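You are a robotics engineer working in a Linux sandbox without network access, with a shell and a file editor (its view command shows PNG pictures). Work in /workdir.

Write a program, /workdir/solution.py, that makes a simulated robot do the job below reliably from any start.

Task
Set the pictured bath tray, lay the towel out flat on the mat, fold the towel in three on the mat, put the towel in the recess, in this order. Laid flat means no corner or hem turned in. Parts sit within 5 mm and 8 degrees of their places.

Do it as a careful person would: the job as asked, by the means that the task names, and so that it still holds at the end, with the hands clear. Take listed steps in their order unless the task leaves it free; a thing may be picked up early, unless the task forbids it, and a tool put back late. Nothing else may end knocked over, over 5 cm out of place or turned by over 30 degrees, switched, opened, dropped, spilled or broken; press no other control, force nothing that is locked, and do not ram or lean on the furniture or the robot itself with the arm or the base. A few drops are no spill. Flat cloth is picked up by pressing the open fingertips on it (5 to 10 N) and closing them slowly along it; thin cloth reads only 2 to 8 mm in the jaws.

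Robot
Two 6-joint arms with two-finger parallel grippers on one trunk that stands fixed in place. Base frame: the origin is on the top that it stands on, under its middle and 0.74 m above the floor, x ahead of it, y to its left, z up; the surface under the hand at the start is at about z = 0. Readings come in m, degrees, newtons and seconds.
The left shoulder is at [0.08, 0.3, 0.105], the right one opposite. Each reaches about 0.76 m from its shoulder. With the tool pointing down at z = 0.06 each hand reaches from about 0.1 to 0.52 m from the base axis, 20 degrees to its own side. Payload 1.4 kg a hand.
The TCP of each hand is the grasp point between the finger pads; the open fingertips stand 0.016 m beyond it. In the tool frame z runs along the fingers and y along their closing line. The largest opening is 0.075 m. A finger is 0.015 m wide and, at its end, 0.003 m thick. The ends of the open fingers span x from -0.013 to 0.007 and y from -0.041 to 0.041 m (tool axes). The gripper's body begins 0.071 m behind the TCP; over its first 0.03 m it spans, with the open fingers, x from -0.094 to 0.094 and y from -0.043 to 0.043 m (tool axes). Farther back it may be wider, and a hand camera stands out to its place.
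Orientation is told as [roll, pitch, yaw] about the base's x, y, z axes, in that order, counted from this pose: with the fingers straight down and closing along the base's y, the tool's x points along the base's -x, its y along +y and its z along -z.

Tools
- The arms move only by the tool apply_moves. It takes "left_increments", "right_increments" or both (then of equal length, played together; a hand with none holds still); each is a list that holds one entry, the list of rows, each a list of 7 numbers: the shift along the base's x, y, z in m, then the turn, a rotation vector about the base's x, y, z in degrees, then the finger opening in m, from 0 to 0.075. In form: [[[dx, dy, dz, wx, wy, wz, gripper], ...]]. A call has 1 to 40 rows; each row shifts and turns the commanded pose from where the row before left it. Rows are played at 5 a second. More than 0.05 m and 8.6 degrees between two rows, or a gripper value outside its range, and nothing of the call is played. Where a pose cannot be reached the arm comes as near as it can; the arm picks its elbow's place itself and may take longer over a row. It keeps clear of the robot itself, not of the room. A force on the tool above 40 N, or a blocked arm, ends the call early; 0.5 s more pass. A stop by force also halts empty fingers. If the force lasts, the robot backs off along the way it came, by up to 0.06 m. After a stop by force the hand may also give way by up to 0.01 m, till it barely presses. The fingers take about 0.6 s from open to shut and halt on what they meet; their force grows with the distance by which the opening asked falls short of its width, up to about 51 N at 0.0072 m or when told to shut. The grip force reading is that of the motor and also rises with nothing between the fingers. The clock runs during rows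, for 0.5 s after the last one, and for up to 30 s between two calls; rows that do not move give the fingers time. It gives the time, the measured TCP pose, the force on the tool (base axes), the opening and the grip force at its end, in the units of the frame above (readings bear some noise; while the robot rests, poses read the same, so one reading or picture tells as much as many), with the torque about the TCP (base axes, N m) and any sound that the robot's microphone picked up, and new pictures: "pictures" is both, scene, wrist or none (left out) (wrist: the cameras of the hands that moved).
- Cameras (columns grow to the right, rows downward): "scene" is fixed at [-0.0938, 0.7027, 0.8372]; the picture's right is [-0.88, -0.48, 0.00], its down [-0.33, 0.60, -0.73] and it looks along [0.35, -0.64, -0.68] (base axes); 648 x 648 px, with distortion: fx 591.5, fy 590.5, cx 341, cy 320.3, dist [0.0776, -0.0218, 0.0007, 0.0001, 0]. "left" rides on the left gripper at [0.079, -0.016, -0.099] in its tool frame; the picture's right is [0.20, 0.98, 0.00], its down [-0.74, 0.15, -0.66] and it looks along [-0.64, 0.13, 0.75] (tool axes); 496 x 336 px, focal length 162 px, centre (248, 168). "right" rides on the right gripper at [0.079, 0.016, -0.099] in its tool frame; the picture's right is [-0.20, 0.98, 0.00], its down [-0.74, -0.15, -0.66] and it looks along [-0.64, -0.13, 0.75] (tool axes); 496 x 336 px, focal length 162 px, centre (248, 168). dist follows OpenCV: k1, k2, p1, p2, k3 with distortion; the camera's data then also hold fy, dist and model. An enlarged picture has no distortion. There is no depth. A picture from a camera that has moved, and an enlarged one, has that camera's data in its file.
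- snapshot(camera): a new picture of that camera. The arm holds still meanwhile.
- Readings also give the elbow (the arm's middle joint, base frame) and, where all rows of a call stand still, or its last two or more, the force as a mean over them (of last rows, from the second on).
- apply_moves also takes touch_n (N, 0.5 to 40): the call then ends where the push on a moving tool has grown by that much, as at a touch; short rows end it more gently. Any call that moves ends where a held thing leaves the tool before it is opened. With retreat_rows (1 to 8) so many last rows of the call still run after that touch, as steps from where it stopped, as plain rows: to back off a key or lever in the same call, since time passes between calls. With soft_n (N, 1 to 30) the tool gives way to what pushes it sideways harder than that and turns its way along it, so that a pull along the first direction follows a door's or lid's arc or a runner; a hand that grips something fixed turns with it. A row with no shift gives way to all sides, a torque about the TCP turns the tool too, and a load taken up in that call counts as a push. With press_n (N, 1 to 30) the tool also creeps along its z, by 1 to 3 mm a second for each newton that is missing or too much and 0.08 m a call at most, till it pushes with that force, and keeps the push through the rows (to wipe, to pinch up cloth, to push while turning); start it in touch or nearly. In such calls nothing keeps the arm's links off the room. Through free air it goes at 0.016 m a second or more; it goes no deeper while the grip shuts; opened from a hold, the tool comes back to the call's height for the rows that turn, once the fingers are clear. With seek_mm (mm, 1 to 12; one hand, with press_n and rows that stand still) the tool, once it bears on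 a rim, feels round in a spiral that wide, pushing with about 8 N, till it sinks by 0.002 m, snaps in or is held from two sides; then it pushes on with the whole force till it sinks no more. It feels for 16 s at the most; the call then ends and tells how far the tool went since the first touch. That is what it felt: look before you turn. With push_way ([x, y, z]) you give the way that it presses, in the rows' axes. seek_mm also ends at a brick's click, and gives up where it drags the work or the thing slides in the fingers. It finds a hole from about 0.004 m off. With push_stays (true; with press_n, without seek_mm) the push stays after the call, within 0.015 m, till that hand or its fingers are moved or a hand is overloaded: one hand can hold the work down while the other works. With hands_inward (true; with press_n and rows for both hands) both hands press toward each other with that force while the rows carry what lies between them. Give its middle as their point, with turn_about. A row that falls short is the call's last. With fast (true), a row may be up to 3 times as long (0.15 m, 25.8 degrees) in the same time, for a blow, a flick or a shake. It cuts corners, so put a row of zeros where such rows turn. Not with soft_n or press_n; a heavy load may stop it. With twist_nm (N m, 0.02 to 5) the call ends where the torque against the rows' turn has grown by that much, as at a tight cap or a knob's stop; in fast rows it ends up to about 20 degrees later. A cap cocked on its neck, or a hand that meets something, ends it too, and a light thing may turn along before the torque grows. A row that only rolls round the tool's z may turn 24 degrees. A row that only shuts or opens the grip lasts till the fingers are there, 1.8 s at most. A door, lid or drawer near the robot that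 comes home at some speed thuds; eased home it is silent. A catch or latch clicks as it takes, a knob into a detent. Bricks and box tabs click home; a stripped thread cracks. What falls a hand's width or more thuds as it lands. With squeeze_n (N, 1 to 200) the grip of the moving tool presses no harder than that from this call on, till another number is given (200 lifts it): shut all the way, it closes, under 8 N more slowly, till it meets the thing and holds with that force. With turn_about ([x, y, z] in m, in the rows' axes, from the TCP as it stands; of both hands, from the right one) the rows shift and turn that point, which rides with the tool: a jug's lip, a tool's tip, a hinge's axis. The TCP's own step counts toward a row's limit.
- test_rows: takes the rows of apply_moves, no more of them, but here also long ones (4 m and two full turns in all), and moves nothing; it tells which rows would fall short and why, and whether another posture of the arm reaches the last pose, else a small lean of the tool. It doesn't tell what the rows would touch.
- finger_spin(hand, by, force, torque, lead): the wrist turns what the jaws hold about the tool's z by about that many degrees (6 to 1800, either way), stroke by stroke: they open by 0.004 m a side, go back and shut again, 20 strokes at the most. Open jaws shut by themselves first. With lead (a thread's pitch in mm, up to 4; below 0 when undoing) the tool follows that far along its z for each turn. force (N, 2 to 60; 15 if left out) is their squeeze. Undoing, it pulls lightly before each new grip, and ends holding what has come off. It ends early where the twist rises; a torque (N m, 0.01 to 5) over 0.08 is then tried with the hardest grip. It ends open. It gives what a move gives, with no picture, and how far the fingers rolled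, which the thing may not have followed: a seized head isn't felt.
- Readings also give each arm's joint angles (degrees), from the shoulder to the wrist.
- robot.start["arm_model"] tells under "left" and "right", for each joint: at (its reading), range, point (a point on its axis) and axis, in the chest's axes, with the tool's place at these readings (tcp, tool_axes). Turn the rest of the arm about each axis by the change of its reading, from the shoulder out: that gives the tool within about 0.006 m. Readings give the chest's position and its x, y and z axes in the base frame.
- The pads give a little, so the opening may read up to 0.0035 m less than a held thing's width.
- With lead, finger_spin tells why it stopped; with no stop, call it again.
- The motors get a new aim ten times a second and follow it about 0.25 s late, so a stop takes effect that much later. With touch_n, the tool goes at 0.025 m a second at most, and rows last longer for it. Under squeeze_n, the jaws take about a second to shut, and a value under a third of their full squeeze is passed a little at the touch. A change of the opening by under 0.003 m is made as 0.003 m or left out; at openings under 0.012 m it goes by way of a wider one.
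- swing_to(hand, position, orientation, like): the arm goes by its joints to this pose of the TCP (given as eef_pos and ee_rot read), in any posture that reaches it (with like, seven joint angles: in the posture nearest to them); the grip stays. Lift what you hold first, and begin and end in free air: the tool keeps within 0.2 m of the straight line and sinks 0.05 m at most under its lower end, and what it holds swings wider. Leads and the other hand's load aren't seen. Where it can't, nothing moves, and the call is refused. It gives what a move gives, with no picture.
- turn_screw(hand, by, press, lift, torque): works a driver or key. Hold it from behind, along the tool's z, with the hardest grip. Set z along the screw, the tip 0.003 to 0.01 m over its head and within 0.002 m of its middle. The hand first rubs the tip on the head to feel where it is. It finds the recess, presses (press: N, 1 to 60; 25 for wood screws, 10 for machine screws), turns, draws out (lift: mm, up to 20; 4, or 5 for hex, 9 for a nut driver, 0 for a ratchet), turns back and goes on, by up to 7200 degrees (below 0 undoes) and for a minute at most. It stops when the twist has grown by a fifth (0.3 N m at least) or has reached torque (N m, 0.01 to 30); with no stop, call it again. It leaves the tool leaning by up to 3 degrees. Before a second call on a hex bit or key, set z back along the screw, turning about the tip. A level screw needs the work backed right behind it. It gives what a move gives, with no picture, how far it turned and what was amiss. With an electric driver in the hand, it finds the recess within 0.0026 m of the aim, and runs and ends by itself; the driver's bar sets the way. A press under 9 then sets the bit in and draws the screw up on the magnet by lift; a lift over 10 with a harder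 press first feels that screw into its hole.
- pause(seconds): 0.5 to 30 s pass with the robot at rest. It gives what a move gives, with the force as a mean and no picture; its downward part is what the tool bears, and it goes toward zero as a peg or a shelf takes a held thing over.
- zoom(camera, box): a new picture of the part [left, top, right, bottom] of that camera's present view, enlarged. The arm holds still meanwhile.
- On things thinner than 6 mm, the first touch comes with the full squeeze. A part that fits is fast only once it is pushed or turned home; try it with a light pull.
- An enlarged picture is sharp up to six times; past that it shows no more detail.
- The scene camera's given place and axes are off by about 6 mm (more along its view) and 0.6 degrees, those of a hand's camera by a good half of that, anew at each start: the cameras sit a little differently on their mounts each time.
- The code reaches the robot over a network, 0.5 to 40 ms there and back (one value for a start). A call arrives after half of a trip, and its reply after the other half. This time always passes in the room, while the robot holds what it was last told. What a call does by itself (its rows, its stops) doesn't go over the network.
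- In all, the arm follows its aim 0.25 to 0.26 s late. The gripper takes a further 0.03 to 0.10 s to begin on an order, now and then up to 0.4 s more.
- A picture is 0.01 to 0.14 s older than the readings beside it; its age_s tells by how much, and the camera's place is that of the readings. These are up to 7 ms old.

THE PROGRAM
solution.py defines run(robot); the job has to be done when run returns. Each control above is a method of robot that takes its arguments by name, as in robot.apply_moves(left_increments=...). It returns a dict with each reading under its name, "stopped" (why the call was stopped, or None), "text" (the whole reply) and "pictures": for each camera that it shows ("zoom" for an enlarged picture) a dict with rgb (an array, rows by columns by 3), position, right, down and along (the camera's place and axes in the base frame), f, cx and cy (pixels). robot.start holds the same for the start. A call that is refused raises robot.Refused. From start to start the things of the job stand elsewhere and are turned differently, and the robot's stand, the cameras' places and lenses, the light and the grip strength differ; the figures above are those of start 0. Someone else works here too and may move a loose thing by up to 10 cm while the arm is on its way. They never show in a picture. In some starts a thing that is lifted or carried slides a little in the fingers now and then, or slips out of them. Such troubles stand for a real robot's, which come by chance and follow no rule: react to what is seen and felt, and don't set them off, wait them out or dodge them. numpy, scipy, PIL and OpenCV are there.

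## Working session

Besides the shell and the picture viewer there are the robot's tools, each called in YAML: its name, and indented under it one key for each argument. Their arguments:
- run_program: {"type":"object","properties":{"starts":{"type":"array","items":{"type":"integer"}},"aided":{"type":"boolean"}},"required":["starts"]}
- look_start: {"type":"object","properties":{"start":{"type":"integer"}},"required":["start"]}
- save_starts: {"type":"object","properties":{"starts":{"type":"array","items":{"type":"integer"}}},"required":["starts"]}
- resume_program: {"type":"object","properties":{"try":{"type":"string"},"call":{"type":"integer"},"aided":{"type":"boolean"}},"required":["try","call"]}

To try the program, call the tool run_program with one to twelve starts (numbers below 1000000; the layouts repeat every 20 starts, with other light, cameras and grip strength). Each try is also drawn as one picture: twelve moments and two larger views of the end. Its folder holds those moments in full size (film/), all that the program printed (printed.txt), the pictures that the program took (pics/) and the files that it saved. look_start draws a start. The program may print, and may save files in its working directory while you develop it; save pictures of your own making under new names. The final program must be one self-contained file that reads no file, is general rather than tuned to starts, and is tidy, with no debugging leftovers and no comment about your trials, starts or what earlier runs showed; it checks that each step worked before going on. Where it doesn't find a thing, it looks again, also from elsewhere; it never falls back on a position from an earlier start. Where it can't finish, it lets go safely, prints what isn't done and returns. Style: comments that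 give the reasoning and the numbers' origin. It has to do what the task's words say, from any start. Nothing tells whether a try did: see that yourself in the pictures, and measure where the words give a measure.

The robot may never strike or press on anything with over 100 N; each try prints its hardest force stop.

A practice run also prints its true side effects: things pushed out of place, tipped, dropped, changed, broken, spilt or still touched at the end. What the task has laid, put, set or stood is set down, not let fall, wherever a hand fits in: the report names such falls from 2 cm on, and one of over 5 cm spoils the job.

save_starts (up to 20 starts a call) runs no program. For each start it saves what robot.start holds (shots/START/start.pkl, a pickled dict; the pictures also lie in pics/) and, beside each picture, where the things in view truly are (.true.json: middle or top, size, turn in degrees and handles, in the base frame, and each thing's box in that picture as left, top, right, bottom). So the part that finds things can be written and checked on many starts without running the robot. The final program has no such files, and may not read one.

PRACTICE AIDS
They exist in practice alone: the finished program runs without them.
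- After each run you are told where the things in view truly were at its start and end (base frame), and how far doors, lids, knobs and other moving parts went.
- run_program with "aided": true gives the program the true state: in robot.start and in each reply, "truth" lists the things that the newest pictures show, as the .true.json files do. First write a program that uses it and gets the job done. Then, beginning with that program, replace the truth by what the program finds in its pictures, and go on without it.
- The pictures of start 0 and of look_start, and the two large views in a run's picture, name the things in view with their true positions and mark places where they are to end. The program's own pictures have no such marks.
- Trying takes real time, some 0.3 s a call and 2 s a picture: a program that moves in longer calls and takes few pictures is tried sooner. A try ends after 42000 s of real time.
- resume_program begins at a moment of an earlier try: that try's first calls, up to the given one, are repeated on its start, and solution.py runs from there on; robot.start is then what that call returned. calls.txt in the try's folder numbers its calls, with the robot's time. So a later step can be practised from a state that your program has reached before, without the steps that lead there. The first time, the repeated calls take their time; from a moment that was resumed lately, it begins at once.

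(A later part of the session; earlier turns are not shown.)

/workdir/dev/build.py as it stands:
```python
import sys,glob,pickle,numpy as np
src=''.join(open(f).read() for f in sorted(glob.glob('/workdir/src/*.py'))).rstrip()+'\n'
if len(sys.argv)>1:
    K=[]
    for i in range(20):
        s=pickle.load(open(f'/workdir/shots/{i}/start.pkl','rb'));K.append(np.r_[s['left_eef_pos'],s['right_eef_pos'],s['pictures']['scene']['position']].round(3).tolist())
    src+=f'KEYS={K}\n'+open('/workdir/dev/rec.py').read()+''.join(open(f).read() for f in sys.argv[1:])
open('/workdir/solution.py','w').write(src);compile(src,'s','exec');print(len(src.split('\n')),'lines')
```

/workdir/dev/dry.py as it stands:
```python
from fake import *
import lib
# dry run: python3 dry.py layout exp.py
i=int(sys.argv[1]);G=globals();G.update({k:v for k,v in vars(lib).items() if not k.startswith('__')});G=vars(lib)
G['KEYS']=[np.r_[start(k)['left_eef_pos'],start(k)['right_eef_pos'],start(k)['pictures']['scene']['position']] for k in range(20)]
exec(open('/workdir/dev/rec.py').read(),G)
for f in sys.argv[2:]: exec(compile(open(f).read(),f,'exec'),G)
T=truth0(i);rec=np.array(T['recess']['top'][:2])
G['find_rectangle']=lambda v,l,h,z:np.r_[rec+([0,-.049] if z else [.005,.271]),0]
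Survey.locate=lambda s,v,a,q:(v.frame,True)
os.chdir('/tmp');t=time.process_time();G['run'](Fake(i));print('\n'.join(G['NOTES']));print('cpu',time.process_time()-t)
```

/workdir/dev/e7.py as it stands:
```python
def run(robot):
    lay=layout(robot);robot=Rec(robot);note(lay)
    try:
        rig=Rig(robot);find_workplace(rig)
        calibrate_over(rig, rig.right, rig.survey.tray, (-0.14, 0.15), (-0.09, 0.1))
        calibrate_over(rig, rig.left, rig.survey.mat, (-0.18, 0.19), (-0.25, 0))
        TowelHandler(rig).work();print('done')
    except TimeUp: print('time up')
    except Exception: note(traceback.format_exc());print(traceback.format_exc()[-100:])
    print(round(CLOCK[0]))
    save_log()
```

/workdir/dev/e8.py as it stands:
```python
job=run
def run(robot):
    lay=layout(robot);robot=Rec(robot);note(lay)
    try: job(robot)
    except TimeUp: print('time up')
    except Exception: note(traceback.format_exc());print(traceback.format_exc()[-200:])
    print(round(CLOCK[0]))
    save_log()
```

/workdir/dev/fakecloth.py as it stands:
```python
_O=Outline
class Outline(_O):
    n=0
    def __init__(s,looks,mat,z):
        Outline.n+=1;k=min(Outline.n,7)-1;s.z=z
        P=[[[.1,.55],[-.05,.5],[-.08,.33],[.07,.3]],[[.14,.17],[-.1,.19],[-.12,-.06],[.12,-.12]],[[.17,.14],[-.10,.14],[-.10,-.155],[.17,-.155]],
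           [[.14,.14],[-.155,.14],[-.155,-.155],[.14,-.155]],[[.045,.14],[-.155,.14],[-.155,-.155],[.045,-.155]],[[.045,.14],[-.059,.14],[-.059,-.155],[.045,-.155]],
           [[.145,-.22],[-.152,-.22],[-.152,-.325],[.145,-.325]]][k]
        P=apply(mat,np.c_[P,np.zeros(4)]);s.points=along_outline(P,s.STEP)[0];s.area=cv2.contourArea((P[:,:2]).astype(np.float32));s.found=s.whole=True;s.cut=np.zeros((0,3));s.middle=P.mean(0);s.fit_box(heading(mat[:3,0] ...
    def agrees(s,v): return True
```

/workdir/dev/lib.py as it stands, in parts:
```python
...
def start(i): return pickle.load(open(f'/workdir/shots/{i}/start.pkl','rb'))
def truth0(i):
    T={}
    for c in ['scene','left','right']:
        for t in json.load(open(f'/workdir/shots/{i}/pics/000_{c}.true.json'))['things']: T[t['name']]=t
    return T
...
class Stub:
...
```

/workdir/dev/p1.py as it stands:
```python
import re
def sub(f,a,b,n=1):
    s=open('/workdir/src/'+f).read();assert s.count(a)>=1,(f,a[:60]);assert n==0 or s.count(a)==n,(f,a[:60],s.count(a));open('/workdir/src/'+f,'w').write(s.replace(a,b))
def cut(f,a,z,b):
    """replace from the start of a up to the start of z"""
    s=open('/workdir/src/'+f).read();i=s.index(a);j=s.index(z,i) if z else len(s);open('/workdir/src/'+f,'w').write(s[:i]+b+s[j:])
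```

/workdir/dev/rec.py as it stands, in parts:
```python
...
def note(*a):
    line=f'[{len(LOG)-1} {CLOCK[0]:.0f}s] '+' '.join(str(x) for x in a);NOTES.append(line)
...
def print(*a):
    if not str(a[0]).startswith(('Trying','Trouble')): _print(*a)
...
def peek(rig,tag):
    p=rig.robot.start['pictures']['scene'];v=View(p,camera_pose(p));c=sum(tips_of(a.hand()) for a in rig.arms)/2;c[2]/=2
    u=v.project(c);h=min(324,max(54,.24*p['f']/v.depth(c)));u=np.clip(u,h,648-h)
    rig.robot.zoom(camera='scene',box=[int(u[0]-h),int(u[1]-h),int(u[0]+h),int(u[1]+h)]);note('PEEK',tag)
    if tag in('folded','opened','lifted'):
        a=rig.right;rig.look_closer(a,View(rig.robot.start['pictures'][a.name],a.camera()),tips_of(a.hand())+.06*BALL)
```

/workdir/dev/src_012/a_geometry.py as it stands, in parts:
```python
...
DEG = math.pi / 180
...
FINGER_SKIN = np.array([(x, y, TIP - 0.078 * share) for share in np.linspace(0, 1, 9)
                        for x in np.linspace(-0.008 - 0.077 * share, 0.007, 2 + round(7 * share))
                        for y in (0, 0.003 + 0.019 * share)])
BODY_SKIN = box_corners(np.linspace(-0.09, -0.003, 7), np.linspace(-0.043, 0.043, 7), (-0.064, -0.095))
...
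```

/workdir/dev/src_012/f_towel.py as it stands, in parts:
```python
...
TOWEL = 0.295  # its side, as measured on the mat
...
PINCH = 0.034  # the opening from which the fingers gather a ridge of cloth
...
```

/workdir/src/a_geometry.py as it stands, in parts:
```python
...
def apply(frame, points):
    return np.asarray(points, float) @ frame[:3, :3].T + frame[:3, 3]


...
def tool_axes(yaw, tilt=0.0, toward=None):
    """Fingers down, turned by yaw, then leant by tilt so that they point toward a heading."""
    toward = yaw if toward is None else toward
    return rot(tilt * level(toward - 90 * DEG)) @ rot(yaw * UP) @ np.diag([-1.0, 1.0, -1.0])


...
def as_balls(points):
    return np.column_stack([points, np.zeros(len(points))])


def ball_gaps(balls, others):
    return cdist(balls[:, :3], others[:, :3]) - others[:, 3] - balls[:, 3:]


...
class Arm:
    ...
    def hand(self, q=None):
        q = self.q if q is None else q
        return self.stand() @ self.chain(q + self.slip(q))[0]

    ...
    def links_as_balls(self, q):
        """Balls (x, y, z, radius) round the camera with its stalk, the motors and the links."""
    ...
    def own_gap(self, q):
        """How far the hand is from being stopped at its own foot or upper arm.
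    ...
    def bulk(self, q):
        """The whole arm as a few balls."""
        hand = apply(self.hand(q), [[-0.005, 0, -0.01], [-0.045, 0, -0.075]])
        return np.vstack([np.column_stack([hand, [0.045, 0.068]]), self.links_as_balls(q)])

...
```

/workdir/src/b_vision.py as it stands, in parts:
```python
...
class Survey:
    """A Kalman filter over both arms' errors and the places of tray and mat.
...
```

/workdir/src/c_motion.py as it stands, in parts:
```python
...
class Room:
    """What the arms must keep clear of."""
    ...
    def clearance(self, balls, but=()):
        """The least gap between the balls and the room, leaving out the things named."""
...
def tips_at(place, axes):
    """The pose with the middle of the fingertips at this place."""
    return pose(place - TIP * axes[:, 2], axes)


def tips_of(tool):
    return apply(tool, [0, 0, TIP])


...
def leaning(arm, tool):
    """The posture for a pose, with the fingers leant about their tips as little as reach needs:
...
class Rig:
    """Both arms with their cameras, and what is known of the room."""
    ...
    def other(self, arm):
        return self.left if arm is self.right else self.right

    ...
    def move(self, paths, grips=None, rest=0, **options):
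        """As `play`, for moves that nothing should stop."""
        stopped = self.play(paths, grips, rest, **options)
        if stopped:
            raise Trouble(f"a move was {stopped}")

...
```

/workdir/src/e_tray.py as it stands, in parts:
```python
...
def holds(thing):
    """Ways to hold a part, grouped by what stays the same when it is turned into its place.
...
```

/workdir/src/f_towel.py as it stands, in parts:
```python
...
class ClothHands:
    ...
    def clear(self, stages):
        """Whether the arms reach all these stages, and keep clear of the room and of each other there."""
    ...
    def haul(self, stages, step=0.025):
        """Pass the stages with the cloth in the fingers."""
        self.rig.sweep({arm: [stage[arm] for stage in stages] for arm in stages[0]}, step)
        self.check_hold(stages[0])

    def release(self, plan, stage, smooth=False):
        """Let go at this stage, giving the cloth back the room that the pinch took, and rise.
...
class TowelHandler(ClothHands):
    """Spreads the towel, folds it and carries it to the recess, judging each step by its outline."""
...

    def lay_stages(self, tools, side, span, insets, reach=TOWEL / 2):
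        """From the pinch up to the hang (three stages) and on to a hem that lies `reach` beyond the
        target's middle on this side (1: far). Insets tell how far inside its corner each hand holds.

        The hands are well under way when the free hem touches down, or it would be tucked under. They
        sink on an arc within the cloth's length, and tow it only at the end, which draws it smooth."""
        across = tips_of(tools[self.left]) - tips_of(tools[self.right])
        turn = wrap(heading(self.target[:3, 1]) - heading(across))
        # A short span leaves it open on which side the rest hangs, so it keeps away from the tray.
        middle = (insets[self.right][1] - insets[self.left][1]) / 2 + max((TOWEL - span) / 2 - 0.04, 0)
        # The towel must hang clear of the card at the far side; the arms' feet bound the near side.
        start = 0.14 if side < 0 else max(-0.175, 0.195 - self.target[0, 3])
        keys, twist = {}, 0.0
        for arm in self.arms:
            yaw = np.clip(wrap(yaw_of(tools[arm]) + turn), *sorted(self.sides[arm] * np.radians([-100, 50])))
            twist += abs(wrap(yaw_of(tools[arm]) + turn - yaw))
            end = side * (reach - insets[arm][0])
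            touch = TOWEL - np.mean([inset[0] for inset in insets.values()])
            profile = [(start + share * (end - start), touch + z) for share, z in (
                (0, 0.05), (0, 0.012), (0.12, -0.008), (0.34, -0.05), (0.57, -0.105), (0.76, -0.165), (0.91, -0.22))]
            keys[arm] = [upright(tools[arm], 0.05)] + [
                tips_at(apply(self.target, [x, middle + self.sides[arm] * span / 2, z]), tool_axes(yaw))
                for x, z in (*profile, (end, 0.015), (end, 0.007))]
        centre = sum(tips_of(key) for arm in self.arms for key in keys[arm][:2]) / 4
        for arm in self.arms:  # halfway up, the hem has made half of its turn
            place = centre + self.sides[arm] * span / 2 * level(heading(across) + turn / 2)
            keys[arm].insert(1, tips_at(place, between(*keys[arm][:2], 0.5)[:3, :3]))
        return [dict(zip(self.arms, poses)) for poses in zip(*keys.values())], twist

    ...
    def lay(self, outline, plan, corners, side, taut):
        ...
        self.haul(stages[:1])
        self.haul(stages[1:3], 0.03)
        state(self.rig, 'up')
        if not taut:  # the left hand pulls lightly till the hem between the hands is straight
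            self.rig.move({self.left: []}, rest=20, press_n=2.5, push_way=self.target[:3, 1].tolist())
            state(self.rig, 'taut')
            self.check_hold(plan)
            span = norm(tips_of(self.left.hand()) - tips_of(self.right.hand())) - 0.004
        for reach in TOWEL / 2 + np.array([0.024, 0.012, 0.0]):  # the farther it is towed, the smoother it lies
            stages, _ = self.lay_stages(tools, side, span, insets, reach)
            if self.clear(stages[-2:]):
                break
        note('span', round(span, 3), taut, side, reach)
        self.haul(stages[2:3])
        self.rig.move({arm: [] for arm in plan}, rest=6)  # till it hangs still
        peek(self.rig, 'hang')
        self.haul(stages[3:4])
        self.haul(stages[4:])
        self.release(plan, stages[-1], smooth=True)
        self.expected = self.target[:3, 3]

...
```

```bash
cd /workdir/dev; cat > t55.py <<'EOF'
from lib import *
for i in (0,1,9,13,19):
    st=Stub();st.start=start(i);rig=Rig(st);rec=np.array(truth0(i)['recess']['top'][:2])
    rig.survey=Survey(rig.arms,np.r_[rec+[0,-.049],0],np.r_[rec+[.005,.271],0]);rig.room=Room(rig.survey);h=TowelHandler(rig)
    for side in (1,-1):
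        out=[]
        for yl,yr in ((0,0),(-90,90),(0,90),(-45,45)):
            tools={h.left:tips_at(apply(h.target,[side*.1,.12,0]),tool_axes(yl*DEG)),h.right:tips_at(apply(h.target,[side*.1,-.12,0]),tool_axes(yr*DEG))}
            S,_=h.lay_stages(tools,side,.25,dict.fromkeys(h.arms,(.015,0)),TOWEL/2+.024)
            out.append(''.join('.' if h.clear([s]) else 'X' for s in S))
        print(i,side,*out)
EOF
python3 t55.py
```

```text
0 1 .........XX ........... ........... .........XX
0 -1 ........... X......XXXX ........... ...........
1 1 ..XX.....XX ..XX......X ..X.......X ..X......XX
1 -1 ........XXX X......XXXX .........XX .........XX
9 1 ..XX......X ..XX....... ..X........ ..XX.......
9 -1 ........... X.......XXX ........... ...........
13 1 .........XX X.........X ..........X .........XX
13 -1 ........XXX X......XXXX ........... X........XX
19 1 ..XX.....XX ..XX....... ..X........ ..X.......X
19 -1 .........XX X......XXXX ........... ...........
```

```bash
cd /workdir/dev; cat > t56.py <<'EOF'
from lib import *
def why(h,stage):
    rig=h.rig;P={a:leaning(a,t) for a,t in stage.items()};o=[]
    for a,q in P.items():
        if q is None: o.append(a.name[0]+' none');continue
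        b=P[rig.other(a)]
        if b is None: continue
        tool,links=a.hand(q),a.links_as_balls(q);f=FINGER_SKIN+[0,PINCH/2,0];F=as_balls(apply(tool,np.vstack([f,f*[1,-1,1]])));B=np.vstack([as_balls(apply(tool,BODY_SKIN)),links])
        G=ball_gaps(np.vstack([F,B]),rig.other(a).bulk(b));k=np.unravel_index(G.argmin(),G.shape)
        o.append('%s tip%s lean%.0f fing%.0f body%.0f own%.0f other%.0f(%d,%d)'%(a.name[0],(tips_of(tool)*1000).round(),math.acos(-tool[2,2])/DEG,1000*rig.room.clearance(F,('table',)),1000*rig.room.clearance(B),1000*a.own_gap(q),1000*(G.min()-.022),k[0]-len(G)+14,k[1]))
    return ' | '.join(o)
for i,side,(yl,yr),ks in ((0,-1,(-90,90),(0,7,10)),(0,1,(0,0),(9,10)),(9,1,(0,0),(2,3)),(9,1,(0,90),(2,)),(1,1,(0,90),(2,10)),(1,-1,(0,0),(8,10)),(1,-1,(0,90),(9,10))):
    st=Stub();st.start=start(i);rig=Rig(st);rec=np.array(truth0(i)['recess']['top'][:2])
    rig.survey=Survey(rig.arms,np.r_[rec+[0,-.049],0],np.r_[rec+[.005,.271],0]);rig.room=Room(rig.survey);h=TowelHandler(rig)
    tools={h.left:tips_at(apply(h.target,[side*.1,.12,0]),tool_axes(yl*DEG)),h.right:tips_at(apply(h.target,[side*.1,-.12,0]),tool_axes(yr*DEG))}
    S,_=h.lay_stages(tools,side,.25,dict.fromkeys(h.arms,(.015,0)),TOWEL/2+.024)
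    for k in ks: print(i,side,yl,yr,k,why(h,S[k]))
EOF
python3 t56.py
```

```text
0 -1 -90 90 0 l tip[252. 185.  50.] lean0 fing141 body123 own94 other-31(5,7) | r tip[252. -55.  50.] lean0 fing55 body78 own122 other-31(5,7)
0 -1 -90 90 7 l tip[267. 190. 115.] lean0 fing156 body123 own111 other-17(5,7) | r tip[267. -60. 115.] lean0 fing101 body87 own111 other-17(5,7)
0 -1 -90 90 10 l tip[196. 190.   7.] lean0 fing100 body87 own34 other-32(5,7) | r tip[196. -60.   7.] lean0 fing43 body41 own85 other-32(5,7)
0 1 0 0 9 l tip[509. 190.  15.] lean1 fing156 body90 own104 other126(-42,1) | r tip[508. -60.  15.] lean10 fing-6 body-9 own137 other125(-58,1)
0 1 0 0 10 l tip[509. 190.   7.] lean1 fing156 body87 own104 other125(-42,1) | r tip[508. -60.   7.] lean9 fing-10 body-13 own138 other124(-58,1)
9 1 0 0 2 l none
9 1 0 0 3 l tip[195. 290. 292.] lean48 fing218 body103 own64 other167(-28,0) | r tip[195.  40. 292.] lean31 fing74 body-28 own163 other164(-271,1)
9 1 0 90 2 l none
1 1 0 90 2 l none
1 1 0 90 10 l tip[471. 240.   7.] lean0 fing156 body87 own140 other77(-14,1) | r tip[471. -10.   7.] lean5 fing-2 body12 own142 other74(-98,1)
1 -1 0 0 8 l tip[184. 240.  60.] lean0 fing188 body119 own20 other84(5,7) | r tip[184. -10.  60.] lean0 fing47 body-16 own170 other84(5,7)
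1 -1 0 0 10 l tip[158. 240.   7.] lean5 fing174 body78 own0 other73(5,7) | r tip[157. -10.   7.] lean0 fing25 body-42 own136 other73(5,7)
1 -1 0 90 9 l tip[158. 240.  15.] lean3 fing174 body89 own0 other48(4,7) | r tip[157. -10.  15.] lean0 fing19 body-4 own99 other48(5,6)
1 -1 0 90 10 l tip[158. 240.   7.] lean5 fing174 body78 own0 other47(4,7) | r tip[157. -10.   7.] lean0 fing19 body-4 own94 other47(5,6)
```

```bash
cd /workdir; cat > /tmp/e4.py <<'EOF'
import sys;sys.path.insert(0,'/workdir/dev')
from p1 import *
F='f_towel.py'
cut(F,"    def lay_stages(","        The hands are well under way",'''    def lay_stages(self, tools, side, span, insets, hang=0.1, reach=TOWEL / 2):
        """From the pinch up into the air (three stages), to a place `hang` short of the target's middle,
        and down to a hem that lies `reach` beyond it on this side (1: far). Insets tell how far
        inside its corner each hand holds.

''')
cut(F,"        # The towel must hang clear of the card at the far side;","        keys, twist = {}, 0.0","        start, touch = -side * hang, TOWEL - np.mean([inset[0] for inset in insets.values()])\n")
cut(F,"            touch = TOWEL - np.mean(","            keys[arm] = [upright","""            profile = [(-side * 0.085, 0.34)] + [(start + share * (end - start), touch + z) for share, z in (
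                (0, 0.04), (0, 0.012), (0.12, -0.008), (0.34, -0.05), (0.57, -0.105), (0.76, -0.165), (0.91, -0.22))]
""")
cut(F,"        for reach in TOWEL / 2 + np.array(","        self.release(plan, stages[-1], smooth=True)\n        self.expected = self.target",'''        # The longer the way, the smoother it lies; on the far side it has to hang clear of the card.
        for hang in np.arange(0.175 if side > 0 else 0.145, 0.099, -0.015):
            if self.clear(self.lay_stages(tools, side, span, insets, hang)[0][3:6]):
                break
        for reach in TOWEL / 2 + np.array([0.024, 0.012, 0.0]):
            stages, _ = self.lay_stages(tools, side, span, insets, hang, reach)
            if self.clear(stages[-2:]):
                break
        note('span', round(span, 3), taut, side, round(reach, 3), 'hang', round(hang, 3))
        self.haul(stages[3:4])
        self.rig.move({arm: [] for arm in plan}, rest=6)  # till it hangs still
        peek(self.rig, 'hang')
        self.haul(stages[4:5])
        self.haul(stages[5:])
''')
EOF
python3 /tmp/e4.py; cd dev; sed -i 's/(.015,0)),TOWEL\/2+.024)/(.015,0)),float(sys.argv[1]))/' t55.py; python3 t55.py .1; python3 t55.py .145 | grep -v " -1 "; python3 dry.py 9 /workdir/dev/e7.py /workdir/dev/fakecloth.py 2>&1 | grep "span\|done\|rror\|TROUBLE\|pair" | cut -c1-150
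```

```text
0 1 ............ ............ ............ ............
0 -1 ............ X.......XXXX ............ ............
1 1 ..........XX ...XX....... ............ ..........XX
1 -1 ..........XX X.......XXXX ............ ............
9 1 ............ ............ ............ ............
9 -1 ............ X.........XX ............ ............
13 1 ..........XX X........... ............ ..........XX
13 -1 ..........XX X.......XXXX ............ X.........XX
19 1 ............ ............ ............ ............
19 -1 ............ X.......XXXX ............ ............
0 1 ............ ............ ............ ............
1 1 ...XXX....XX ...XXX...... ...XX....... ...XX.....XX
9 1 ...XX....... ...XX....... ............ ...XX.......
13 1 ...XX.....XX X..XX....... ...XX....... ..........XX
19 1 ...XX....... ...XX....... ............ ............
done
[37 74s]   pair [0.5   0.354] 91 0.93 [0.48  0.065] 80 0.82 1 True -0.5 1.2
[37 74s]   pair [0.5   0.354] 91 0.93 [0.26  0.375] 90 0.97 -1 False -0.3 inf
[47 92s] span 0.215 True 1 0.172 hang 0.115
```

```bash
cd /workdir; python3 dev/build.py dev/e8.py; df -h . | tail -1
```

```text
2803 lines
/dev/vda        252G  2.2G   80G   3% /
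```

run_program:
  starts: [8,9,10,11,12,13,14,15,16,17,18,19]
  aided: true

```text
start 8: the program ran to its end; ended at 1104 s after 774 calls; force stops 0; side effects: guest towel is still touched; picture: runs/013_start8/film.png
truly, at the start (base frame, m): bath oil bottle middle [0.193, -0.521, 0.044], turned -51.0 degrees; lotion bottle middle [0.48, -0.536, 0.044], turned 116.0 degrees; mouthwash bottle middle [0.284, -0.456, 0.044], turned -152.0 degrees; cotton bud tub middle [0.57, -0.47, 0.038], turned -131.0 degrees; tub lid middle [0.38, -0.482, 0.009], turned -2.0 degrees; soap dish middle [0.425, -0.414, 0.009], turned 179.0 degrees; soap bar middle [0.224, -0.44, 0.011], turned -103.0 degrees; towel middle [0.403, 0.432, 0.018], its own corners [[0.505, 0.491, 0.003], [0.483, 0.357, 0.003], [0.325, 0.304, 0.003], [0.373, 0.562, 0.004]], 36% lying open; mat top [0.36, 0.085, 0.0], turned -90.0 degrees; recess top [0.355, -0.186, 0.006], turned -90.0 degrees; shampoo miniature middle [0.339, -0.614, 0.039], turned -44.0 degrees; comb carton middle [0.284, -0.66, 0.009], turned -84.0 degrees; soap carton middle [0.22, -0.684, 0.01], turned -87.0 degrees; bath tray middle [0.355, -0.235, 0.012], turned -90.0 degrees; toothbrush carton middle [0.402, -0.702, 0.01], turned -75.0 degrees; face wipes pack middle [0.485, -0.632, 0.009], turned 0.0 degrees
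truly, at the end (base frame, m): cotton bud tub middle [0.298, -0.306, 0.05], turned -129.0 degrees; tub lid middle [0.298, -0.306, 0.087], turned 51.0 degrees; soap dish middle [0.219, -0.308, 0.026], turned -90.0 degrees; soap bar middle [0.221, -0.307, 0.039], turned -90.0 degrees; towel middle [0.273, 0.067, 0.268], its own corners [[0.27, 0.218, 0.304], [0.271, 0.21, 0.156], [0.231, -0.082, 0.146], [0.267, -0.049, 0.311]], 19% lying open; mat top [0.36, 0.085, 0.0], turned -90.0 degrees; recess top [0.355, -0.186, 0.006], turned -90.0 degrees; bath tray middle [0.355, -0.235, 0.012], turned -90.0 degrees
truly, parts that move: light switch rocker turns from -7 (shut) to 7 (open) degrees: 7 at the start, 7 to 7 on the way, 7 at the end
time up
1104

start 9: the program ran to its end; ended at 1065 s after 664 calls; force stops 0; side effects: none; picture: runs/013_start9/film.png
truly, at the start (base frame, m): bath oil bottle middle [0.433, -0.308, 0.044], turned -37.0 degrees; lotion bottle middle [0.212, -0.326, 0.044], turned 40.0 degrees; mouthwash bottle middle [0.556, -0.356, 0.044], turned -9.0 degrees; cotton bud tub middle [0.47, -0.418, 0.038], turned 97.0 degrees; tub lid middle [0.27, -0.412, 0.009], turned 128.0 degrees; soap dish middle [0.33, -0.327, 0.009], turned -5.0 degrees; soap bar middle [0.152, -0.485, 0.011], turned -11.0 degrees; towel middle [0.473, 0.549, 0.022], its own corners [[0.579, 0.553, 0.003], [0.5, 0.461, 0.003], [0.394, 0.44, 0.015], [0.516, 0.637, 0.003]], 26% lying open; mat top [0.36, 0.185, 0.0], turned -90.0 degrees; recess top [0.355, -0.086, 0.006], turned -90.0 degrees; shampoo miniature middle [0.339, -0.514, 0.039], turned -44.0 degrees; comb carton middle [0.284, -0.56, 0.009], turned -84.0 degrees; soap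 carton middle [0.22, -0.584, 0.01], turned -87.0 degrees; toothbrush carton middle [0.402, -0.602, 0.01], turned -75.0 degrees; face wipes pack middle [0.485, -0.532, 0.009], turned 0.0 degrees; toothbrush carton middle [0.358, -0.685, 0.01], turned -80.0 degrees
truly, at the end (base frame, m): bath oil bottle middle [0.366, -0.207, 0.052], turned -31.0 degrees; lotion bottle middle [0.43, -0.206, 0.052], turned 104.0 degrees; mouthwash bottle middle [0.492, -0.208, 0.052], turned 25.0 degrees; cotton bud tub middle [0.297, -0.207, 0.05], turned 118.0 degrees; tub lid middle [0.297, -0.207, 0.087], turned 149.0 degrees; soap dish middle [0.22, -0.206, 0.026], turned 90.0 degrees; soap bar middle [0.222, -0.203, 0.039], turned 90.0 degrees; towel middle [0.334, 0.176, 0.006], its own corners [[0.456, 0.325, 0.007], [0.453, 0.031, 0.003], [0.215, 0.028, 0.003], [0.208, 0.32, 0.005]], 84% lying open; mat top [0.36, 0.185, 0.0], turned -90.0 degrees; recess top [0.355, -0.086, 0.006], turned -90.0 degrees; bath tray middle [0.355, -0.135, 0.012], turned -90.0 degrees; shampoo miniature middle [0.339, -0.514, 0.039], turned -44.0 degrees; comb carton middle [0.284, -0.56, 0.009], turned -84.0 degrees; soap carton middle [0.22, -0.584, 0.01], turned -87.0 degrees; face wipes pack middle [0.485, -0.532, 0.009], turned 0.0 degrees; toothbrush carton middle [0.402, -0.602, 0.01], turned -75.0 degrees
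truly, parts that move: light switch rocker turns from -7 (shut) to 7 (open) degrees: 7 at the start, 7 to 7 on the way, 7 at the end
Not done: the towel does not lie folded in the recess.
1064

start 10: the program ran to its end; ended at 1102 s after 780 calls; force stops 0; side effects: guest towel is still touched; picture: runs/013_start10/film.png
truly, at the start (base frame, m): bath oil bottle middle [0.466, -0.536, 0.044], turned -151.0 degrees; lotion bottle middle [0.286, -0.406, 0.044], turned 89.0 degrees; mouthwash bottle middle [0.415, -0.42, 0.044], turned -81.0 degrees; cotton bud tub middle [0.389, -0.515, 0.038], turned -40.0 degrees; tub lid middle [0.303, -0.473, 0.009], turned -128.0 degrees; soap dish middle [0.551, -0.483, 0.009], turned 53.0 degrees; soap bar middle [0.213, -0.479, 0.011], turned -152.0 degrees; towel middle [0.353, 0.34, 0.023], its own corners [[0.427, 0.411, 0.003], [0.426, 0.273, 0.003], [0.291, 0.228, 0.003], [0.326, 0.461, 0.015]], 24% lying open; mat top [0.36, 0.085, 0.0], turned -90.0 degrees; recess top [0.355, -0.186, 0.006], turned -90.0 degrees; shampoo miniature middle [0.339, -0.614, 0.039], turned -44.0 degrees; soap carton middle [0.22, -0.684, 0.01], turned -87.0 degrees; comb carton middle [0.284, -0.66, 0.009], turned -84.0 degrees; face wipes pack middle [0.23, -0.8, 0.009], turned -90.0 degrees; toothbrush carton middle [0.402, -0.702, 0.01], turned -75.0 degrees; bath tray middle [0.355, -0.235, 0.012], turned -90.0 degrees
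truly, at the end (base frame, m): bath oil bottle middle [0.366, -0.306, 0.052], turned -124.0 degrees; lotion bottle middle [0.429, -0.307, 0.052], turned 114.0 degrees; mouthwash bottle middle [0.49, -0.306, 0.052], turned -77.0 degrees; cotton bud tub middle [0.296, -0.307, 0.05], turned -6.0 degrees; tub lid middle [0.296, -0.307, 0.087], turned -88.0 degrees; soap dish middle [0.22, -0.306, 0.026], turned 90.0 degrees; soap bar middle [0.22, -0.305, 0.039], turned 90.0 degrees; towel middle [0.471, 0.063, 0.336], its own corners [[0.442, -0.045, 0.338], [0.474, -0.066, 0.389], [0.483, 0.186, 0.383], [0.459, 0.168, 0.351]], 30% lying open; mat top [0.36, 0.085, 0.0], turned -90.0 degrees; recess top [0.355, -0.186, 0.006], turned -90.0 degrees; light switch rocker middle [0.735, 0.2, 0.403], turned to 7.0 degrees (shut -7.0, open 7.0); bath tray leaflet middle [0.635, -0.2, 0.133], turned -90.0 degrees; bath tray middle [0.355, -0.235, 0.012], turned -90.0 degrees
truly, parts that move: light switch rocker turns from -7 (shut) to 7 (open) degrees: 7 at the start, 7 to 7 on the way, 7 at the end
time up
1102

start 11: the program ran to its end; ended at 1101 s after 723 calls; force stops 0; side effects: bath tray is still touched; guest towel is still touched; picture: runs/013_start11/film.png
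truly, at the start (base frame, m): bath oil bottle middle [0.463, -0.45, 0.044], turned -81.0 degrees; lotion bottle middle [0.648, -0.463, 0.044], turned 20.0 degrees; mouthwash bottle middle [0.342, -0.411, 0.044], turned 135.0 degrees; cotton bud tub middle [0.442, -0.514, 0.038], turned -151.0 degrees; tub lid middle [0.107, -0.478, 0.009], turned -172.0 degrees; soap dish middle [0.215, -0.416, 0.009], turned -163.0 degrees; soap bar middle [0.316, -0.488, 0.011], turned 150.0 degrees; towel middle [0.394, 0.435, 0.017], its own corners [[0.519, 0.463, 0.003], [0.472, 0.355, 0.003], [0.308, 0.306, 0.003], [0.377, 0.567, 0.003]], 39% lying open; mat top [0.36, 0.085, 0.0], turned -90.0 degrees; recess top [0.355, -0.186, 0.006], turned -90.0 degrees; shampoo miniature middle [0.339, -0.614, 0.039], turned -44.0 degrees; comb carton middle [0.284, -0.66, 0.009], turned -84.0 degrees; soap carton middle [0.22, -0.684, 0.01], turned -87.0 degrees; bath tray middle [0.355, -0.235, 0.012], turned -90.0 degrees; toothbrush carton middle [0.402, -0.702, 0.01], turned -75.0 degrees; face wipes pack middle [0.485, -0.632, 0.009], turned 0.0 degrees
truly, at the end (base frame, m): bath oil bottle middle [0.288, -0.207, 0.052], turned -114.0 degrees; lotion bottle middle [0.349, -0.221, 0.052], turned 2.0 degrees; mouthwash bottle middle [0.239, -0.582, 0.015], turned 61.0 degrees; cotton bud tub middle [0.226, -0.288, 0.02], turned 174.0 degrees; tub lid middle [0.239, -0.348, 0.009], turned 90.0 degrees; soap dish middle [0.146, -0.174, 0.026], turned 77.0 degrees; soap bar middle [0.145, -0.174, 0.039], turned 77.0 degrees; towel middle [0.369, 0.14, 0.01], its own corners [[0.436, 0.136, 0.003], [0.39, -0.025, 0.003], [0.234, 0.179, 0.003], [0.353, 0.337, 0.004]], 55%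 lying open; mat top [0.36, 0.085, 0.0], turned -90.0 degrees; bath tray middle [0.294, -0.134, 0.012], turned -103.0 degrees; bath tray leaflet middle [0.636, -0.198, 0.133], turned -90.0 degrees
truly, parts that move: light switch rocker turns from -7 (shut) to 7 (open) degrees: 7 at the start, 7 to 7 on the way, 7 at the end
time up
1101

start 12: the program ran to its end; ended at 922 s after 604 calls; force stops 0; side effects: none; picture: runs/013_start12/film.png
truly, at the start (base frame, m): bath oil bottle middle [0.147, -0.561, 0.044], turned -70.0 degrees; lotion bottle middle [0.502, -0.445, 0.044], turned -69.0 degrees; mouthwash bottle middle [0.39, -0.511, 0.044], turned 31.0 degrees; cotton bud tub middle [0.473, -0.543, 0.038], turned 107.0 degrees; tub lid middle [0.222, -0.531, 0.009], turned -105.0 degrees; soap dish middle [0.352, -0.412, 0.009], turned 10.0 degrees; soap bar middle [0.256, -0.407, 0.011], turned -37.0 degrees; towel middle [0.434, 0.366, 0.018], its own corners [[0.551, 0.411, 0.003], [0.511, 0.286, 0.003], [0.364, 0.233, 0.003], [0.4, 0.504, 0.003]], 37% lying open; mat top [0.36, 0.085, 0.0], turned -90.0 degrees; recess top [0.355, -0.186, 0.006], turned -90.0 degrees; soap carton middle [0.22, -0.684, 0.01], turned -87.0 degrees; comb carton middle [0.284, -0.66, 0.009], turned -84.0 degrees; shampoo miniature middle [0.339, -0.614, 0.039], turned -44.0 degrees; face wipes pack middle [0.23, -0.8, 0.009], turned -90.0 degrees; toothbrush carton middle [0.402, -0.702, 0.01], turned -75.0 degrees; toothbrush carton middle [0.358, -0.785, 0.01], turned -80.0 degrees
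truly, at the end (base frame, m): bath oil bottle middle [0.366, -0.306, 0.052], turned 2.0 degrees; lotion bottle middle [0.43, -0.306, 0.052], turned -53.0 degrees; mouthwash bottle middle [0.491, -0.307, 0.052], turned 63.0 degrees; cotton bud tub middle [0.298, -0.307, 0.05], turned 120.0 degrees; tub lid middle [0.298, -0.306, 0.087], turned -50.0 degrees; soap dish middle [0.222, -0.307, 0.026], turned -90.0 degrees; soap bar middle [0.222, -0.306, 0.039], turned -90.0 degrees; towel middle [0.361, -0.195, 0.016], its own corners [[0.23, -0.232, 0.027], [0.214, -0.191, 0.022], [0.497, -0.168, 0.017], [0.505, -0.211, 0.027]], 40% lying open; mat top [0.36, 0.085, 0.0], turned -90.0 degrees; recess top [0.355, -0.186, 0.006], turned -90.0 degrees; bath tray middle [0.355, -0.235, 0.012], turned -90.0 degrees; shampoo miniature middle [0.339, -0.614, 0.039], turned -44.0 degrees; bath tray leaflet middle [0.635, -0.2, 0.133], turned -90.0 degrees; comb carton middle [0.284, -0.66, 0.009], turned -84.0 degrees
truly, parts that move: light switch rocker turns from -7 (shut) to 7 (open) degrees: 7 at the start, 7 to 7 on the way, 7 at the end
The tray is set and the folded towel lies in its recess.
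922

start 13: the program ran to its end; ended at 1102 s after 911 calls; force stops 0; side effects: guest towel is still touched; picture: runs/013_start13/film.png
truly, at the start (base frame, m): bath oil bottle middle [0.151, -0.457, 0.044], turned -1.0 degrees; lotion bottle middle [0.215, -0.405, 0.044], turned -113.0 degrees; mouthwash bottle middle [0.476, -0.475, 0.044], turned 136.0 degrees; cotton bud tub middle [0.368, -0.55, 0.038], turned -122.0 degrees; tub lid middle [0.334, -0.425, 0.009], turned -38.0 degrees; soap dish middle [0.237, -0.511, 0.009], turned -62.0 degrees; soap bar middle [0.046, -0.482, 0.011], turned 42.0 degrees; towel middle [0.402, 0.356, 0.022], its own corners [[0.504, 0.371, 0.003], [0.442, 0.258, 0.003], [0.282, 0.285, 0.003], [0.452, 0.429, 0.009]], 26% lying open; mat top [0.31, 0.085, 0.0], turned -90.0 degrees; recess top [0.305, -0.186, 0.006], turned -90.0 degrees; shampoo miniature middle [0.289, -0.614, 0.039], turned -44.0 degrees; comb carton middle [0.234, -0.66, 0.009], turned -84.0 degrees; soap carton middle [0.17, -0.684, 0.01], turned -87.0 degrees; toothbrush carton middle [0.352, -0.702, 0.01], turned -75.0 degrees; face wipes pack middle [0.18, -0.8, 0.009], turned -90.0 degrees; face wipes pack middle [0.435, -0.632, 0.009], turned 0.0 degrees
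truly, at the end (base frame, m): bath oil bottle middle [0.317, -0.306, 0.052], turned 93.0 degrees; lotion bottle middle [0.38, -0.306, 0.052], turned -56.0 degrees; mouthwash bottle middle [0.442, -0.306, 0.052], turned 170.0 degrees; cotton bud tub middle [0.248, -0.307, 0.05], turned -61.0 degrees; tub lid middle [0.249, -0.307, 0.087], turned -21.0 degrees; soap dish middle [0.304, -0.456, 0.009], turned -104.0 degrees; soap bar middle [0.046, -0.482, 0.011], turned 42.0 degrees; towel middle [0.318, 0.069, 0.01], its own corners [[0.252, 0.202, 0.011], [0.34, -0.075, 0.009], [0.366, -0.077, 0.021], [0.28, 0.194, 0.059]], 40% lying open; mat top [0.31, 0.085, 0.0], turned -90.0 degrees; recess top [0.305, -0.186, 0.006], turned -90.0 degrees; bath tray middle [0.305, -0.235, 0.012], turned -90.0 degrees; bath tray leaflet middle [0.585, -0.2, 0.133], turned -90.0 degrees
truly, parts that move: light switch rocker turns from -7 (shut) to 7 (open) degrees: 7 at the start, 7 to 7 on the way, 7 at the end
time up
1102

start 14: the program ran to its end; ended at 891 s after 572 calls; force stops 2, the hardest at 43 N; side effects: none; picture: runs/013_start14/film.png
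truly, at the start (base frame, m): bath oil bottle middle [0.512, -0.503, 0.044], turned -166.0 degrees; lotion bottle middle [0.401, -0.398, 0.044], turned -80.0 degrees; mouthwash bottle middle [0.409, -0.494, 0.044], turned 39.0 degrees; cotton bud tub middle [0.198, -0.408, 0.038], turned 22.0 degrees; tub lid middle [0.127, -0.545, 0.009], turned -9.0 degrees; soap dish middle [0.316, -0.454, 0.009], turned 40.0 degrees; soap bar middle [0.114, -0.476, 0.011], turned 5.0 degrees; towel middle [0.337, 0.457, 0.02], its own corners [[0.435, 0.489, 0.003], [0.387, 0.362, 0.003], [0.23, 0.355, 0.003], [0.383, 0.547, 0.021]], 29% lying open; mat top [0.36, 0.085, 0.0], turned -90.0 degrees; recess top [0.355, -0.186, 0.006], turned -90.0 degrees; shampoo miniature middle [0.339, -0.614, 0.039], turned -44.0 degrees; comb carton middle [0.284, -0.66, 0.009], turned -84.0 degrees; soap carton middle [0.22, -0.684, 0.01], turned -87.0 degrees; bath tray middle [0.355, -0.235, 0.012], turned -90.0 degrees; toothbrush carton middle [0.402, -0.702, 0.01], turned -75.0 degrees; face wipes pack middle [0.485, -0.632, 0.009], turned 0.0 degrees
truly, at the end (base frame, m): bath oil bottle middle [0.289, -0.235, 0.052], turned -133.0 degrees; lotion bottle middle [0.352, -0.223, 0.052], turned -22.0 degrees; mouthwash bottle middle [0.412, -0.211, 0.052], turned 90.0 degrees; cotton bud tub middle [0.222, -0.248, 0.05], turned -27.0 degrees; tub lid middle [0.222, -0.248, 0.087], turned 79.0 degrees; soap dish middle [0.144, -0.261, 0.026], turned -79.0 degrees; soap bar middle [0.147, -0.262, 0.039], turned -79.0 degrees; towel middle [0.343, 0.068, 0.007], its own corners [[0.474, 0.218, 0.004], [0.49, -0.073, 0.007], [0.207, -0.072, 0.011], [0.183, 0.205, 0.003]], 95% lying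 open; mat top [0.36, 0.085, 0.0], turned -90.0 degrees; recess top [0.256, -0.117, 0.006], turned -79.0 degrees; bath tray middle [0.265, -0.165, 0.012], turned -79.0 degrees; shampoo miniature middle [0.339, -0.614, 0.039], turned -44.0 degrees; bath tray leaflet middle [0.635, -0.2, 0.133], turned -90.0 degrees; comb carton middle [0.284, -0.66, 0.009], turned -84.0 degrees; face wipes pack middle [0.485, -0.632, 0.009], turned 0.0 degrees
truly, parts that move: light switch rocker turns from -7 (shut) to 7 (open) degrees: 7 at the start, 7 to 7 on the way, 7 at the end
Not done: the towel does not lie folded in the recess.
891

start 15: the program ran to its end; ended at 1104 s after 662 calls; force stops 0; side effects: none; picture: runs/013_start15/film.png
truly, at the start (base frame, m): bath oil bottle middle [0.483, -0.306, 0.044], turned -38.0 degrees; lotion bottle middle [0.383, -0.316, 0.044], turned -175.0 degrees; mouthwash bottle middle [0.639, -0.388, 0.044], turned -69.0 degrees; cotton bud tub middle [0.548, -0.432, 0.038], turned 21.0 degrees; tub lid middle [0.24, -0.436, 0.009], turned -160.0 degrees; soap dish middle [0.247, -0.335, 0.009], turned -137.0 degrees; soap bar middle [0.123, -0.488, 0.011], turned -1.0 degrees; towel middle [0.371, 0.553, 0.02], its own corners [[0.459, 0.61, 0.003], [0.433, 0.485, 0.003], [0.349, 0.411, 0.021], [0.378, 0.67, 0.003]], 29% lying open; mat top [0.36, 0.185, 0.0], turned -90.0 degrees; recess top [0.355, -0.086, 0.006], turned -90.0 degrees; shampoo miniature middle [0.339, -0.514, 0.039], turned -44.0 degrees; comb carton middle [0.284, -0.56, 0.009], turned -84.0 degrees; soap carton middle [0.22, -0.584, 0.01], turned -87.0 degrees; toothbrush carton middle [0.402, -0.602, 0.01], turned -75.0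 degrees; face wipes pack middle [0.485, -0.532, 0.009], turned 0.0 degrees; toothbrush carton middle [0.358, -0.685, 0.01], turned -80.0 degrees
truly, at the end (base frame, m): bath oil bottle middle [0.367, -0.207, 0.052], turned -45.0 degrees; lotion bottle middle [0.43, -0.207, 0.052], turned -163.0 degrees; mouthwash bottle middle [0.492, -0.206, 0.052], turned -43.0 degrees; cotton bud tub middle [0.297, -0.206, 0.05], turned 53.0 degrees; tub lid middle [0.298, -0.206, 0.087], turned -102.0 degrees; soap dish middle [0.219, -0.208, 0.026], turned -90.0 degrees; soap bar middle [0.219, -0.209, 0.039], turned -90.0 degrees; towel middle [0.328, 0.176, 0.009], its own corners [[0.217, 0.322, 0.004], [0.229, 0.029, 0.004], [0.389, 0.02, 0.01], [0.329, 0.296, 0.03]], 62% lying open; mat top [0.36, 0.185, 0.0], turned -90.0 degrees; recess top [0.355, -0.086, 0.006], turned -90.0 degrees; bath tray middle [0.355, -0.135, 0.012], turned -90.0 degrees; bath tray leaflet middle [0.635, -0.1, 0.133], turned -90.0 degrees
truly, parts that move: light switch rocker turns from -7 (shut) to 7 (open) degrees: 7 at the start, 7 to 7 on the way, 7 at the end
time up
1104

start 16: the program ran to its end; ended at 1105 s after 774 calls; force stops 1, the hardest at 44 N; side effects: none; picture: runs/013_start16/film.png
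truly, at the start (base frame, m): bath oil bottle middle [0.437, -0.4, 0.044], turned 16.0 degrees; lotion bottle middle [0.405, -0.538, 0.044], turned -19.0 degrees; mouthwash bottle middle [0.57, -0.475, 0.044], turned 57.0 degrees; cotton bud tub middle [0.272, -0.505, 0.038], turned 87.0 degrees; tub lid middle [0.224, -0.601, 0.009], turned -174.0 degrees; soap dish middle [0.327, -0.43, 0.009], turned 2.0 degrees; soap bar middle [0.214, -0.44, 0.011], turned -82.0 degrees; towel middle [0.365, 0.42, 0.019], its own corners [[0.461, 0.48, 0.004], [0.445, 0.339, 0.003], [0.285, 0.313, 0.003], [0.327, 0.552, 0.003]], 37% lying open; mat top [0.36, 0.085, 0.0], turned -90.0 degrees; recess top [0.355, -0.186, 0.006], turned -90.0 degrees; soap carton middle [0.22, -0.684, 0.01], turned -87.0 degrees; comb carton middle [0.284, -0.66, 0.009], turned -84.0 degrees; shampoo miniature middle [0.339, -0.614, 0.039], turned -44.0 degrees; face wipes pack middle [0.23, -0.8, 0.009], turned -90.0 degrees; toothbrush carton middle [0.402, -0.702, 0.01], turned -75.0 degrees; toothbrush carton middle [0.358, -0.785, 0.01], turned -80.0 degrees
truly, at the end (base frame, m): bath oil bottle middle [0.325, -0.272, 0.056], turned 36.0 degrees; lotion bottle middle [0.384, -0.291, 0.056], turned -7.0 degrees; mouthwash bottle middle [0.443, -0.31, 0.056], turned 14.0 degrees; cotton bud tub middle [0.235, -0.344, 0.038], turned -135.0 degrees; tub lid middle [0.209, -0.4, 0.009], turned 78.0 degrees; soap dish middle [0.187, -0.215, 0.029], turned 73.0 degrees; soap bar middle [0.189, -0.219, 0.041], turned -107.0 degrees; towel middle [0.412, 0.095, 0.005], its own corners [[0.566, 0.191, 0.003], [0.481, -0.089, 0.005], [0.377, -0.032, 0.01], [0.428, 0.255, 0.009]], 70% lying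 open; mat top [0.36, 0.085, 0.0], turned -90.0 degrees; recess top [0.354, -0.14, 0.015], turned -108.0 degrees; bath tray leaflet middle [0.636, -0.2, 0.133], turned -90.0 degrees; bath tray middle [0.339, -0.187, 0.018], turned -108.0 degrees; light switch rocker middle [0.735, 0.2, 0.403], turned to 7.0 degrees (shut -7.0, open 7.0)
truly, parts that move: light switch rocker turns from -7 (shut) to 7 (open) degrees: 7 at the start, 7 to 7 on the way, 7 at the end
time up
1105

start 17: the program ran to its end; ended at 1100 s after 697 calls; force stops 0; side effects: none; picture: runs/013_start17/film.png
truly, at the start (base frame, m): bath oil bottle middle [0.649, -0.472, 0.044], turned 51.0 degrees; lotion bottle middle [0.506, -0.482, 0.044], turned -168.0 degrees; mouthwash bottle middle [0.57, -0.462, 0.044], turned -96.0 degrees; cotton bud tub middle [0.336, -0.529, 0.038], turned 92.0 degrees; tub lid middle [0.067, -0.503, 0.009], turned 86.0 degrees; soap dish middle [0.225, -0.411, 0.009], turned 12.0 degrees; soap bar middle [0.325, -0.405, 0.011], turned 88.0 degrees; towel middle [0.426, 0.451, 0.024], its own corners [[0.505, 0.529, 0.003], [0.515, 0.405, 0.003], [0.403, 0.337, 0.006], [0.413, 0.541, 0.003]], 25% lying open; mat top [0.36, 0.085, 0.0], turned -90.0 degrees; recess top [0.355, -0.186, 0.006], turned -90.0 degrees; shampoo miniature middle [0.339, -0.614, 0.039], turned -44.0 degrees; comb carton middle [0.284, -0.66, 0.009], turned -84.0 degrees; soap carton middle [0.22, -0.684, 0.01], turned -87.0 degrees; bath tray middle [0.355, -0.235, 0.012], turned -90.0 degrees; toothbrush carton middle [0.402, -0.702, 0.01], turned -75.0 degrees; face wipes pack middle [0.485, -0.632, 0.009], turned 0.0 degrees
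truly, at the end (base frame, m): bath oil bottle middle [0.367, -0.306, 0.052], turned 51.0 degrees; lotion bottle middle [0.43, -0.307, 0.052], turned -142.0 degrees; mouthwash bottle middle [0.491, -0.306, 0.052], turned -82.0 degrees; cotton bud tub middle [0.298, -0.307, 0.05], turned 92.0 degrees; tub lid middle [0.299, -0.307, 0.087], turned -176.0 degrees; soap dish middle [0.221, -0.306, 0.026], turned 90.0 degrees; soap bar middle [0.222, -0.306, 0.039], turned 91.0 degrees; towel middle [0.337, 0.073, 0.006], its own corners [[0.196, 0.208, 0.003], [0.459, 0.228, 0.003], [0.451, -0.064, 0.003], [0.223, -0.086, 0.006]], 87% lying open; mat top [0.36, 0.085, 0.0], turned -90.0 degrees; recess top [0.355, -0.186, 0.006], turned -90.0 degrees; bath tray middle [0.355, -0.235, 0.012], turned -90.0 degrees; bath tray leaflet middle [0.635, -0.2, 0.133], turned -90.0 degrees
truly, parts that move: light switch rocker turns from -7 (shut) to 7 (open) degrees: 7 at the start, 7 to 7 on the way, 7 at the end
time up
1100

start 18: the program ran to its end; ended at 1034 s after 681 calls; force stops 0; side effects: none; picture: runs/013_start18/film.png
truly, at the start (base frame, m): bath oil bottle middle [0.367, -0.477, 0.044], turned 30.0 degrees; lotion bottle middle [0.554, -0.487, 0.044], turned -160.0 degrees; mouthwash bottle middle [0.259, -0.407, 0.044], turned -178.0 degrees; cotton bud tub middle [0.268, -0.559, 0.038], turned 46.0 degrees; tub lid middle [0.46, -0.444, 0.009], turned -57.0 degrees; soap dish middle [0.083, -0.5, 0.009], turned -149.0 degrees; soap bar middle [0.19, -0.406, 0.011], turned -98.0 degrees; towel middle [0.464, 0.448, 0.02], its own corners [[0.569, 0.46, 0.003], [0.495, 0.361, 0.003], [0.413, 0.317, 0.019], [0.508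, 0.543, 0.003]], 29% lying open; mat top [0.36, 0.085, 0.0], turned -90.0 degrees; recess top [0.355, -0.186, 0.006], turned -90.0 degrees; shampoo miniature middle [0.339, -0.614, 0.039], turned -44.0 degrees; comb carton middle [0.284, -0.66, 0.009], turned -84.0 degrees; soap carton middle [0.22, -0.684, 0.01], turned -87.0 degrees; bath tray middle [0.355, -0.235, 0.012], turned -90.0 degrees; toothbrush carton middle [0.402, -0.702, 0.01], turned -75.0 degrees; face wipes pack middle [0.485, -0.632, 0.009], turned 0.0 degrees
truly, at the end (base frame, m): bath oil bottle middle [0.366, -0.306, 0.052], turned 56.0 degrees; lotion bottle middle [0.428, -0.306, 0.052], turned -143.0 degrees; mouthwash bottle middle [0.492, -0.306, 0.052], turned -155.0 degrees; cotton bud tub middle [0.296, -0.307, 0.05], turned 120.0 degrees; tub lid middle [0.296, -0.307, 0.087], turned -53.0 degrees; soap dish middle [0.221, -0.307, 0.026], turned 90.0 degrees; soap bar middle [0.219, -0.305, 0.039], turned -90.0 degrees; towel middle [0.364, -0.198, 0.017], its own corners [[0.215, -0.213, 0.029], [0.499, -0.223, 0.028], [0.498, -0.183, 0.026], [0.217, -0.221, 0.025]], 41% lying open; mat top [0.36, 0.085, 0.0], turned -90.0 degrees; recess top [0.355, -0.186, 0.006], turned -90.0 degrees; bath tray middle [0.355, -0.235, 0.012], turned -90.0 degrees; shampoo miniature middle [0.339, -0.614, 0.039], turned -44.0 degrees; bath tray leaflet middle [0.636, -0.2, 0.133], turned -90.0 degrees; comb carton middle [0.284, -0.66, 0.009], turned -84.0 degrees
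truly, parts that move: light switch rocker turns from -7 (shut) to 7 (open) degrees: 7 at the start, 7 to 7 on the way, 7 at the end
Not done: the towel does not lie folded in the recess.
1034

start 19: the program ran to its end; ended at 495 s after 343 calls; force stops 0; side effects: none; picture: runs/013_start19/film.png
truly, at the start (base frame, m): bath oil bottle middle [0.41, -0.444, 0.044], turned 89.0 degrees; lotion bottle middle [0.284, -0.471, 0.044], turned -43.0 degrees; mouthwash bottle middle [0.359, -0.506, 0.044], turned 123.0 degrees; cotton bud tub middle [0.552, -0.451, 0.038], turned -85.0 degrees; tub lid middle [0.182, -0.478, 0.009], turned 154.0 degrees; soap dish middle [0.368, -0.375, 0.009], turned -1.0 degrees; soap bar middle [0.255, -0.38, 0.011], turned -93.0 degrees; towel middle [0.374, 0.429, 0.017], its own corners [[0.49, 0.438, 0.003], [0.425, 0.326, 0.003], [0.28, 0.323, 0.003], [0.364, 0.576, 0.003]], 41% lying open; mat top [0.36, 0.135, 0.0], turned -90.0 degrees; recess top [0.355, -0.136, 0.006], turned -90.0 degrees; shampoo miniature middle [0.339, -0.564, 0.039], turned -44.0 degrees; soap carton middle [0.22, -0.634, 0.01], turned -87.0 degrees; comb carton middle [0.284, -0.61, 0.009], turned -84.0 degrees; toothbrush carton middle [0.402, -0.652, 0.01], turned -75.0 degrees; face wipes pack middle [0.23, -0.75, 0.009], turned -90.0 degrees; toothbrush carton middle [0.358, -0.735, 0.01], turned -80.0 degrees
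truly, at the end (base frame, m): bath oil bottle middle [0.367, -0.256, 0.052], turned 112.0 degrees; lotion bottle middle [0.429, -0.257, 0.052], turned -9.0 degrees; mouthwash bottle middle [0.492, -0.256, 0.052], turned 91.0 degrees; cotton bud tub middle [0.296, -0.257, 0.05], turned -61.0 degrees; tub lid middle [0.296, -0.257, 0.087], turned -138.0 degrees; soap dish middle [0.221, -0.256, 0.026], turned 90.0 degrees; soap bar middle [0.222, -0.255, 0.039], turned 90.0 degrees; towel middle [0.51, 0.108, 0.019], its own corners [[0.49, 0.15, 0.003], [0.443, 0.061, 0.003], [0.49, 0.034, 0.014], [0.495, 0.272, 0.003]], 28% lying open; mat top [0.36, 0.135, 0.0], turned -90.0 degrees; recess top [0.355, -0.136, 0.006], turned -90.0 degrees; bath tray middle [0.355, -0.185, 0.012], turned -90.0 degrees; shampoo miniature middle [0.339, -0.564, 0.039], turned -44.0 degrees; comb carton middle [0.284, -0.61, 0.009], turned -84.0 degrees; bath tray leaflet middle [0.635, -0.15, 0.133], turned -90.0 degrees; soap carton middle [0.22, -0.634, 0.01], turned -87.0 degrees; face wipes pack middle [0.485, -0.582, 0.009], turned 0.0 degrees
truly, parts that move: light switch rocker turns from -7 (shut) to 7 (open) degrees: 7 at the start, 7 to 7 on the way, 7 at the end
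Not done: the towel does not lie folded in the recess.
495
```

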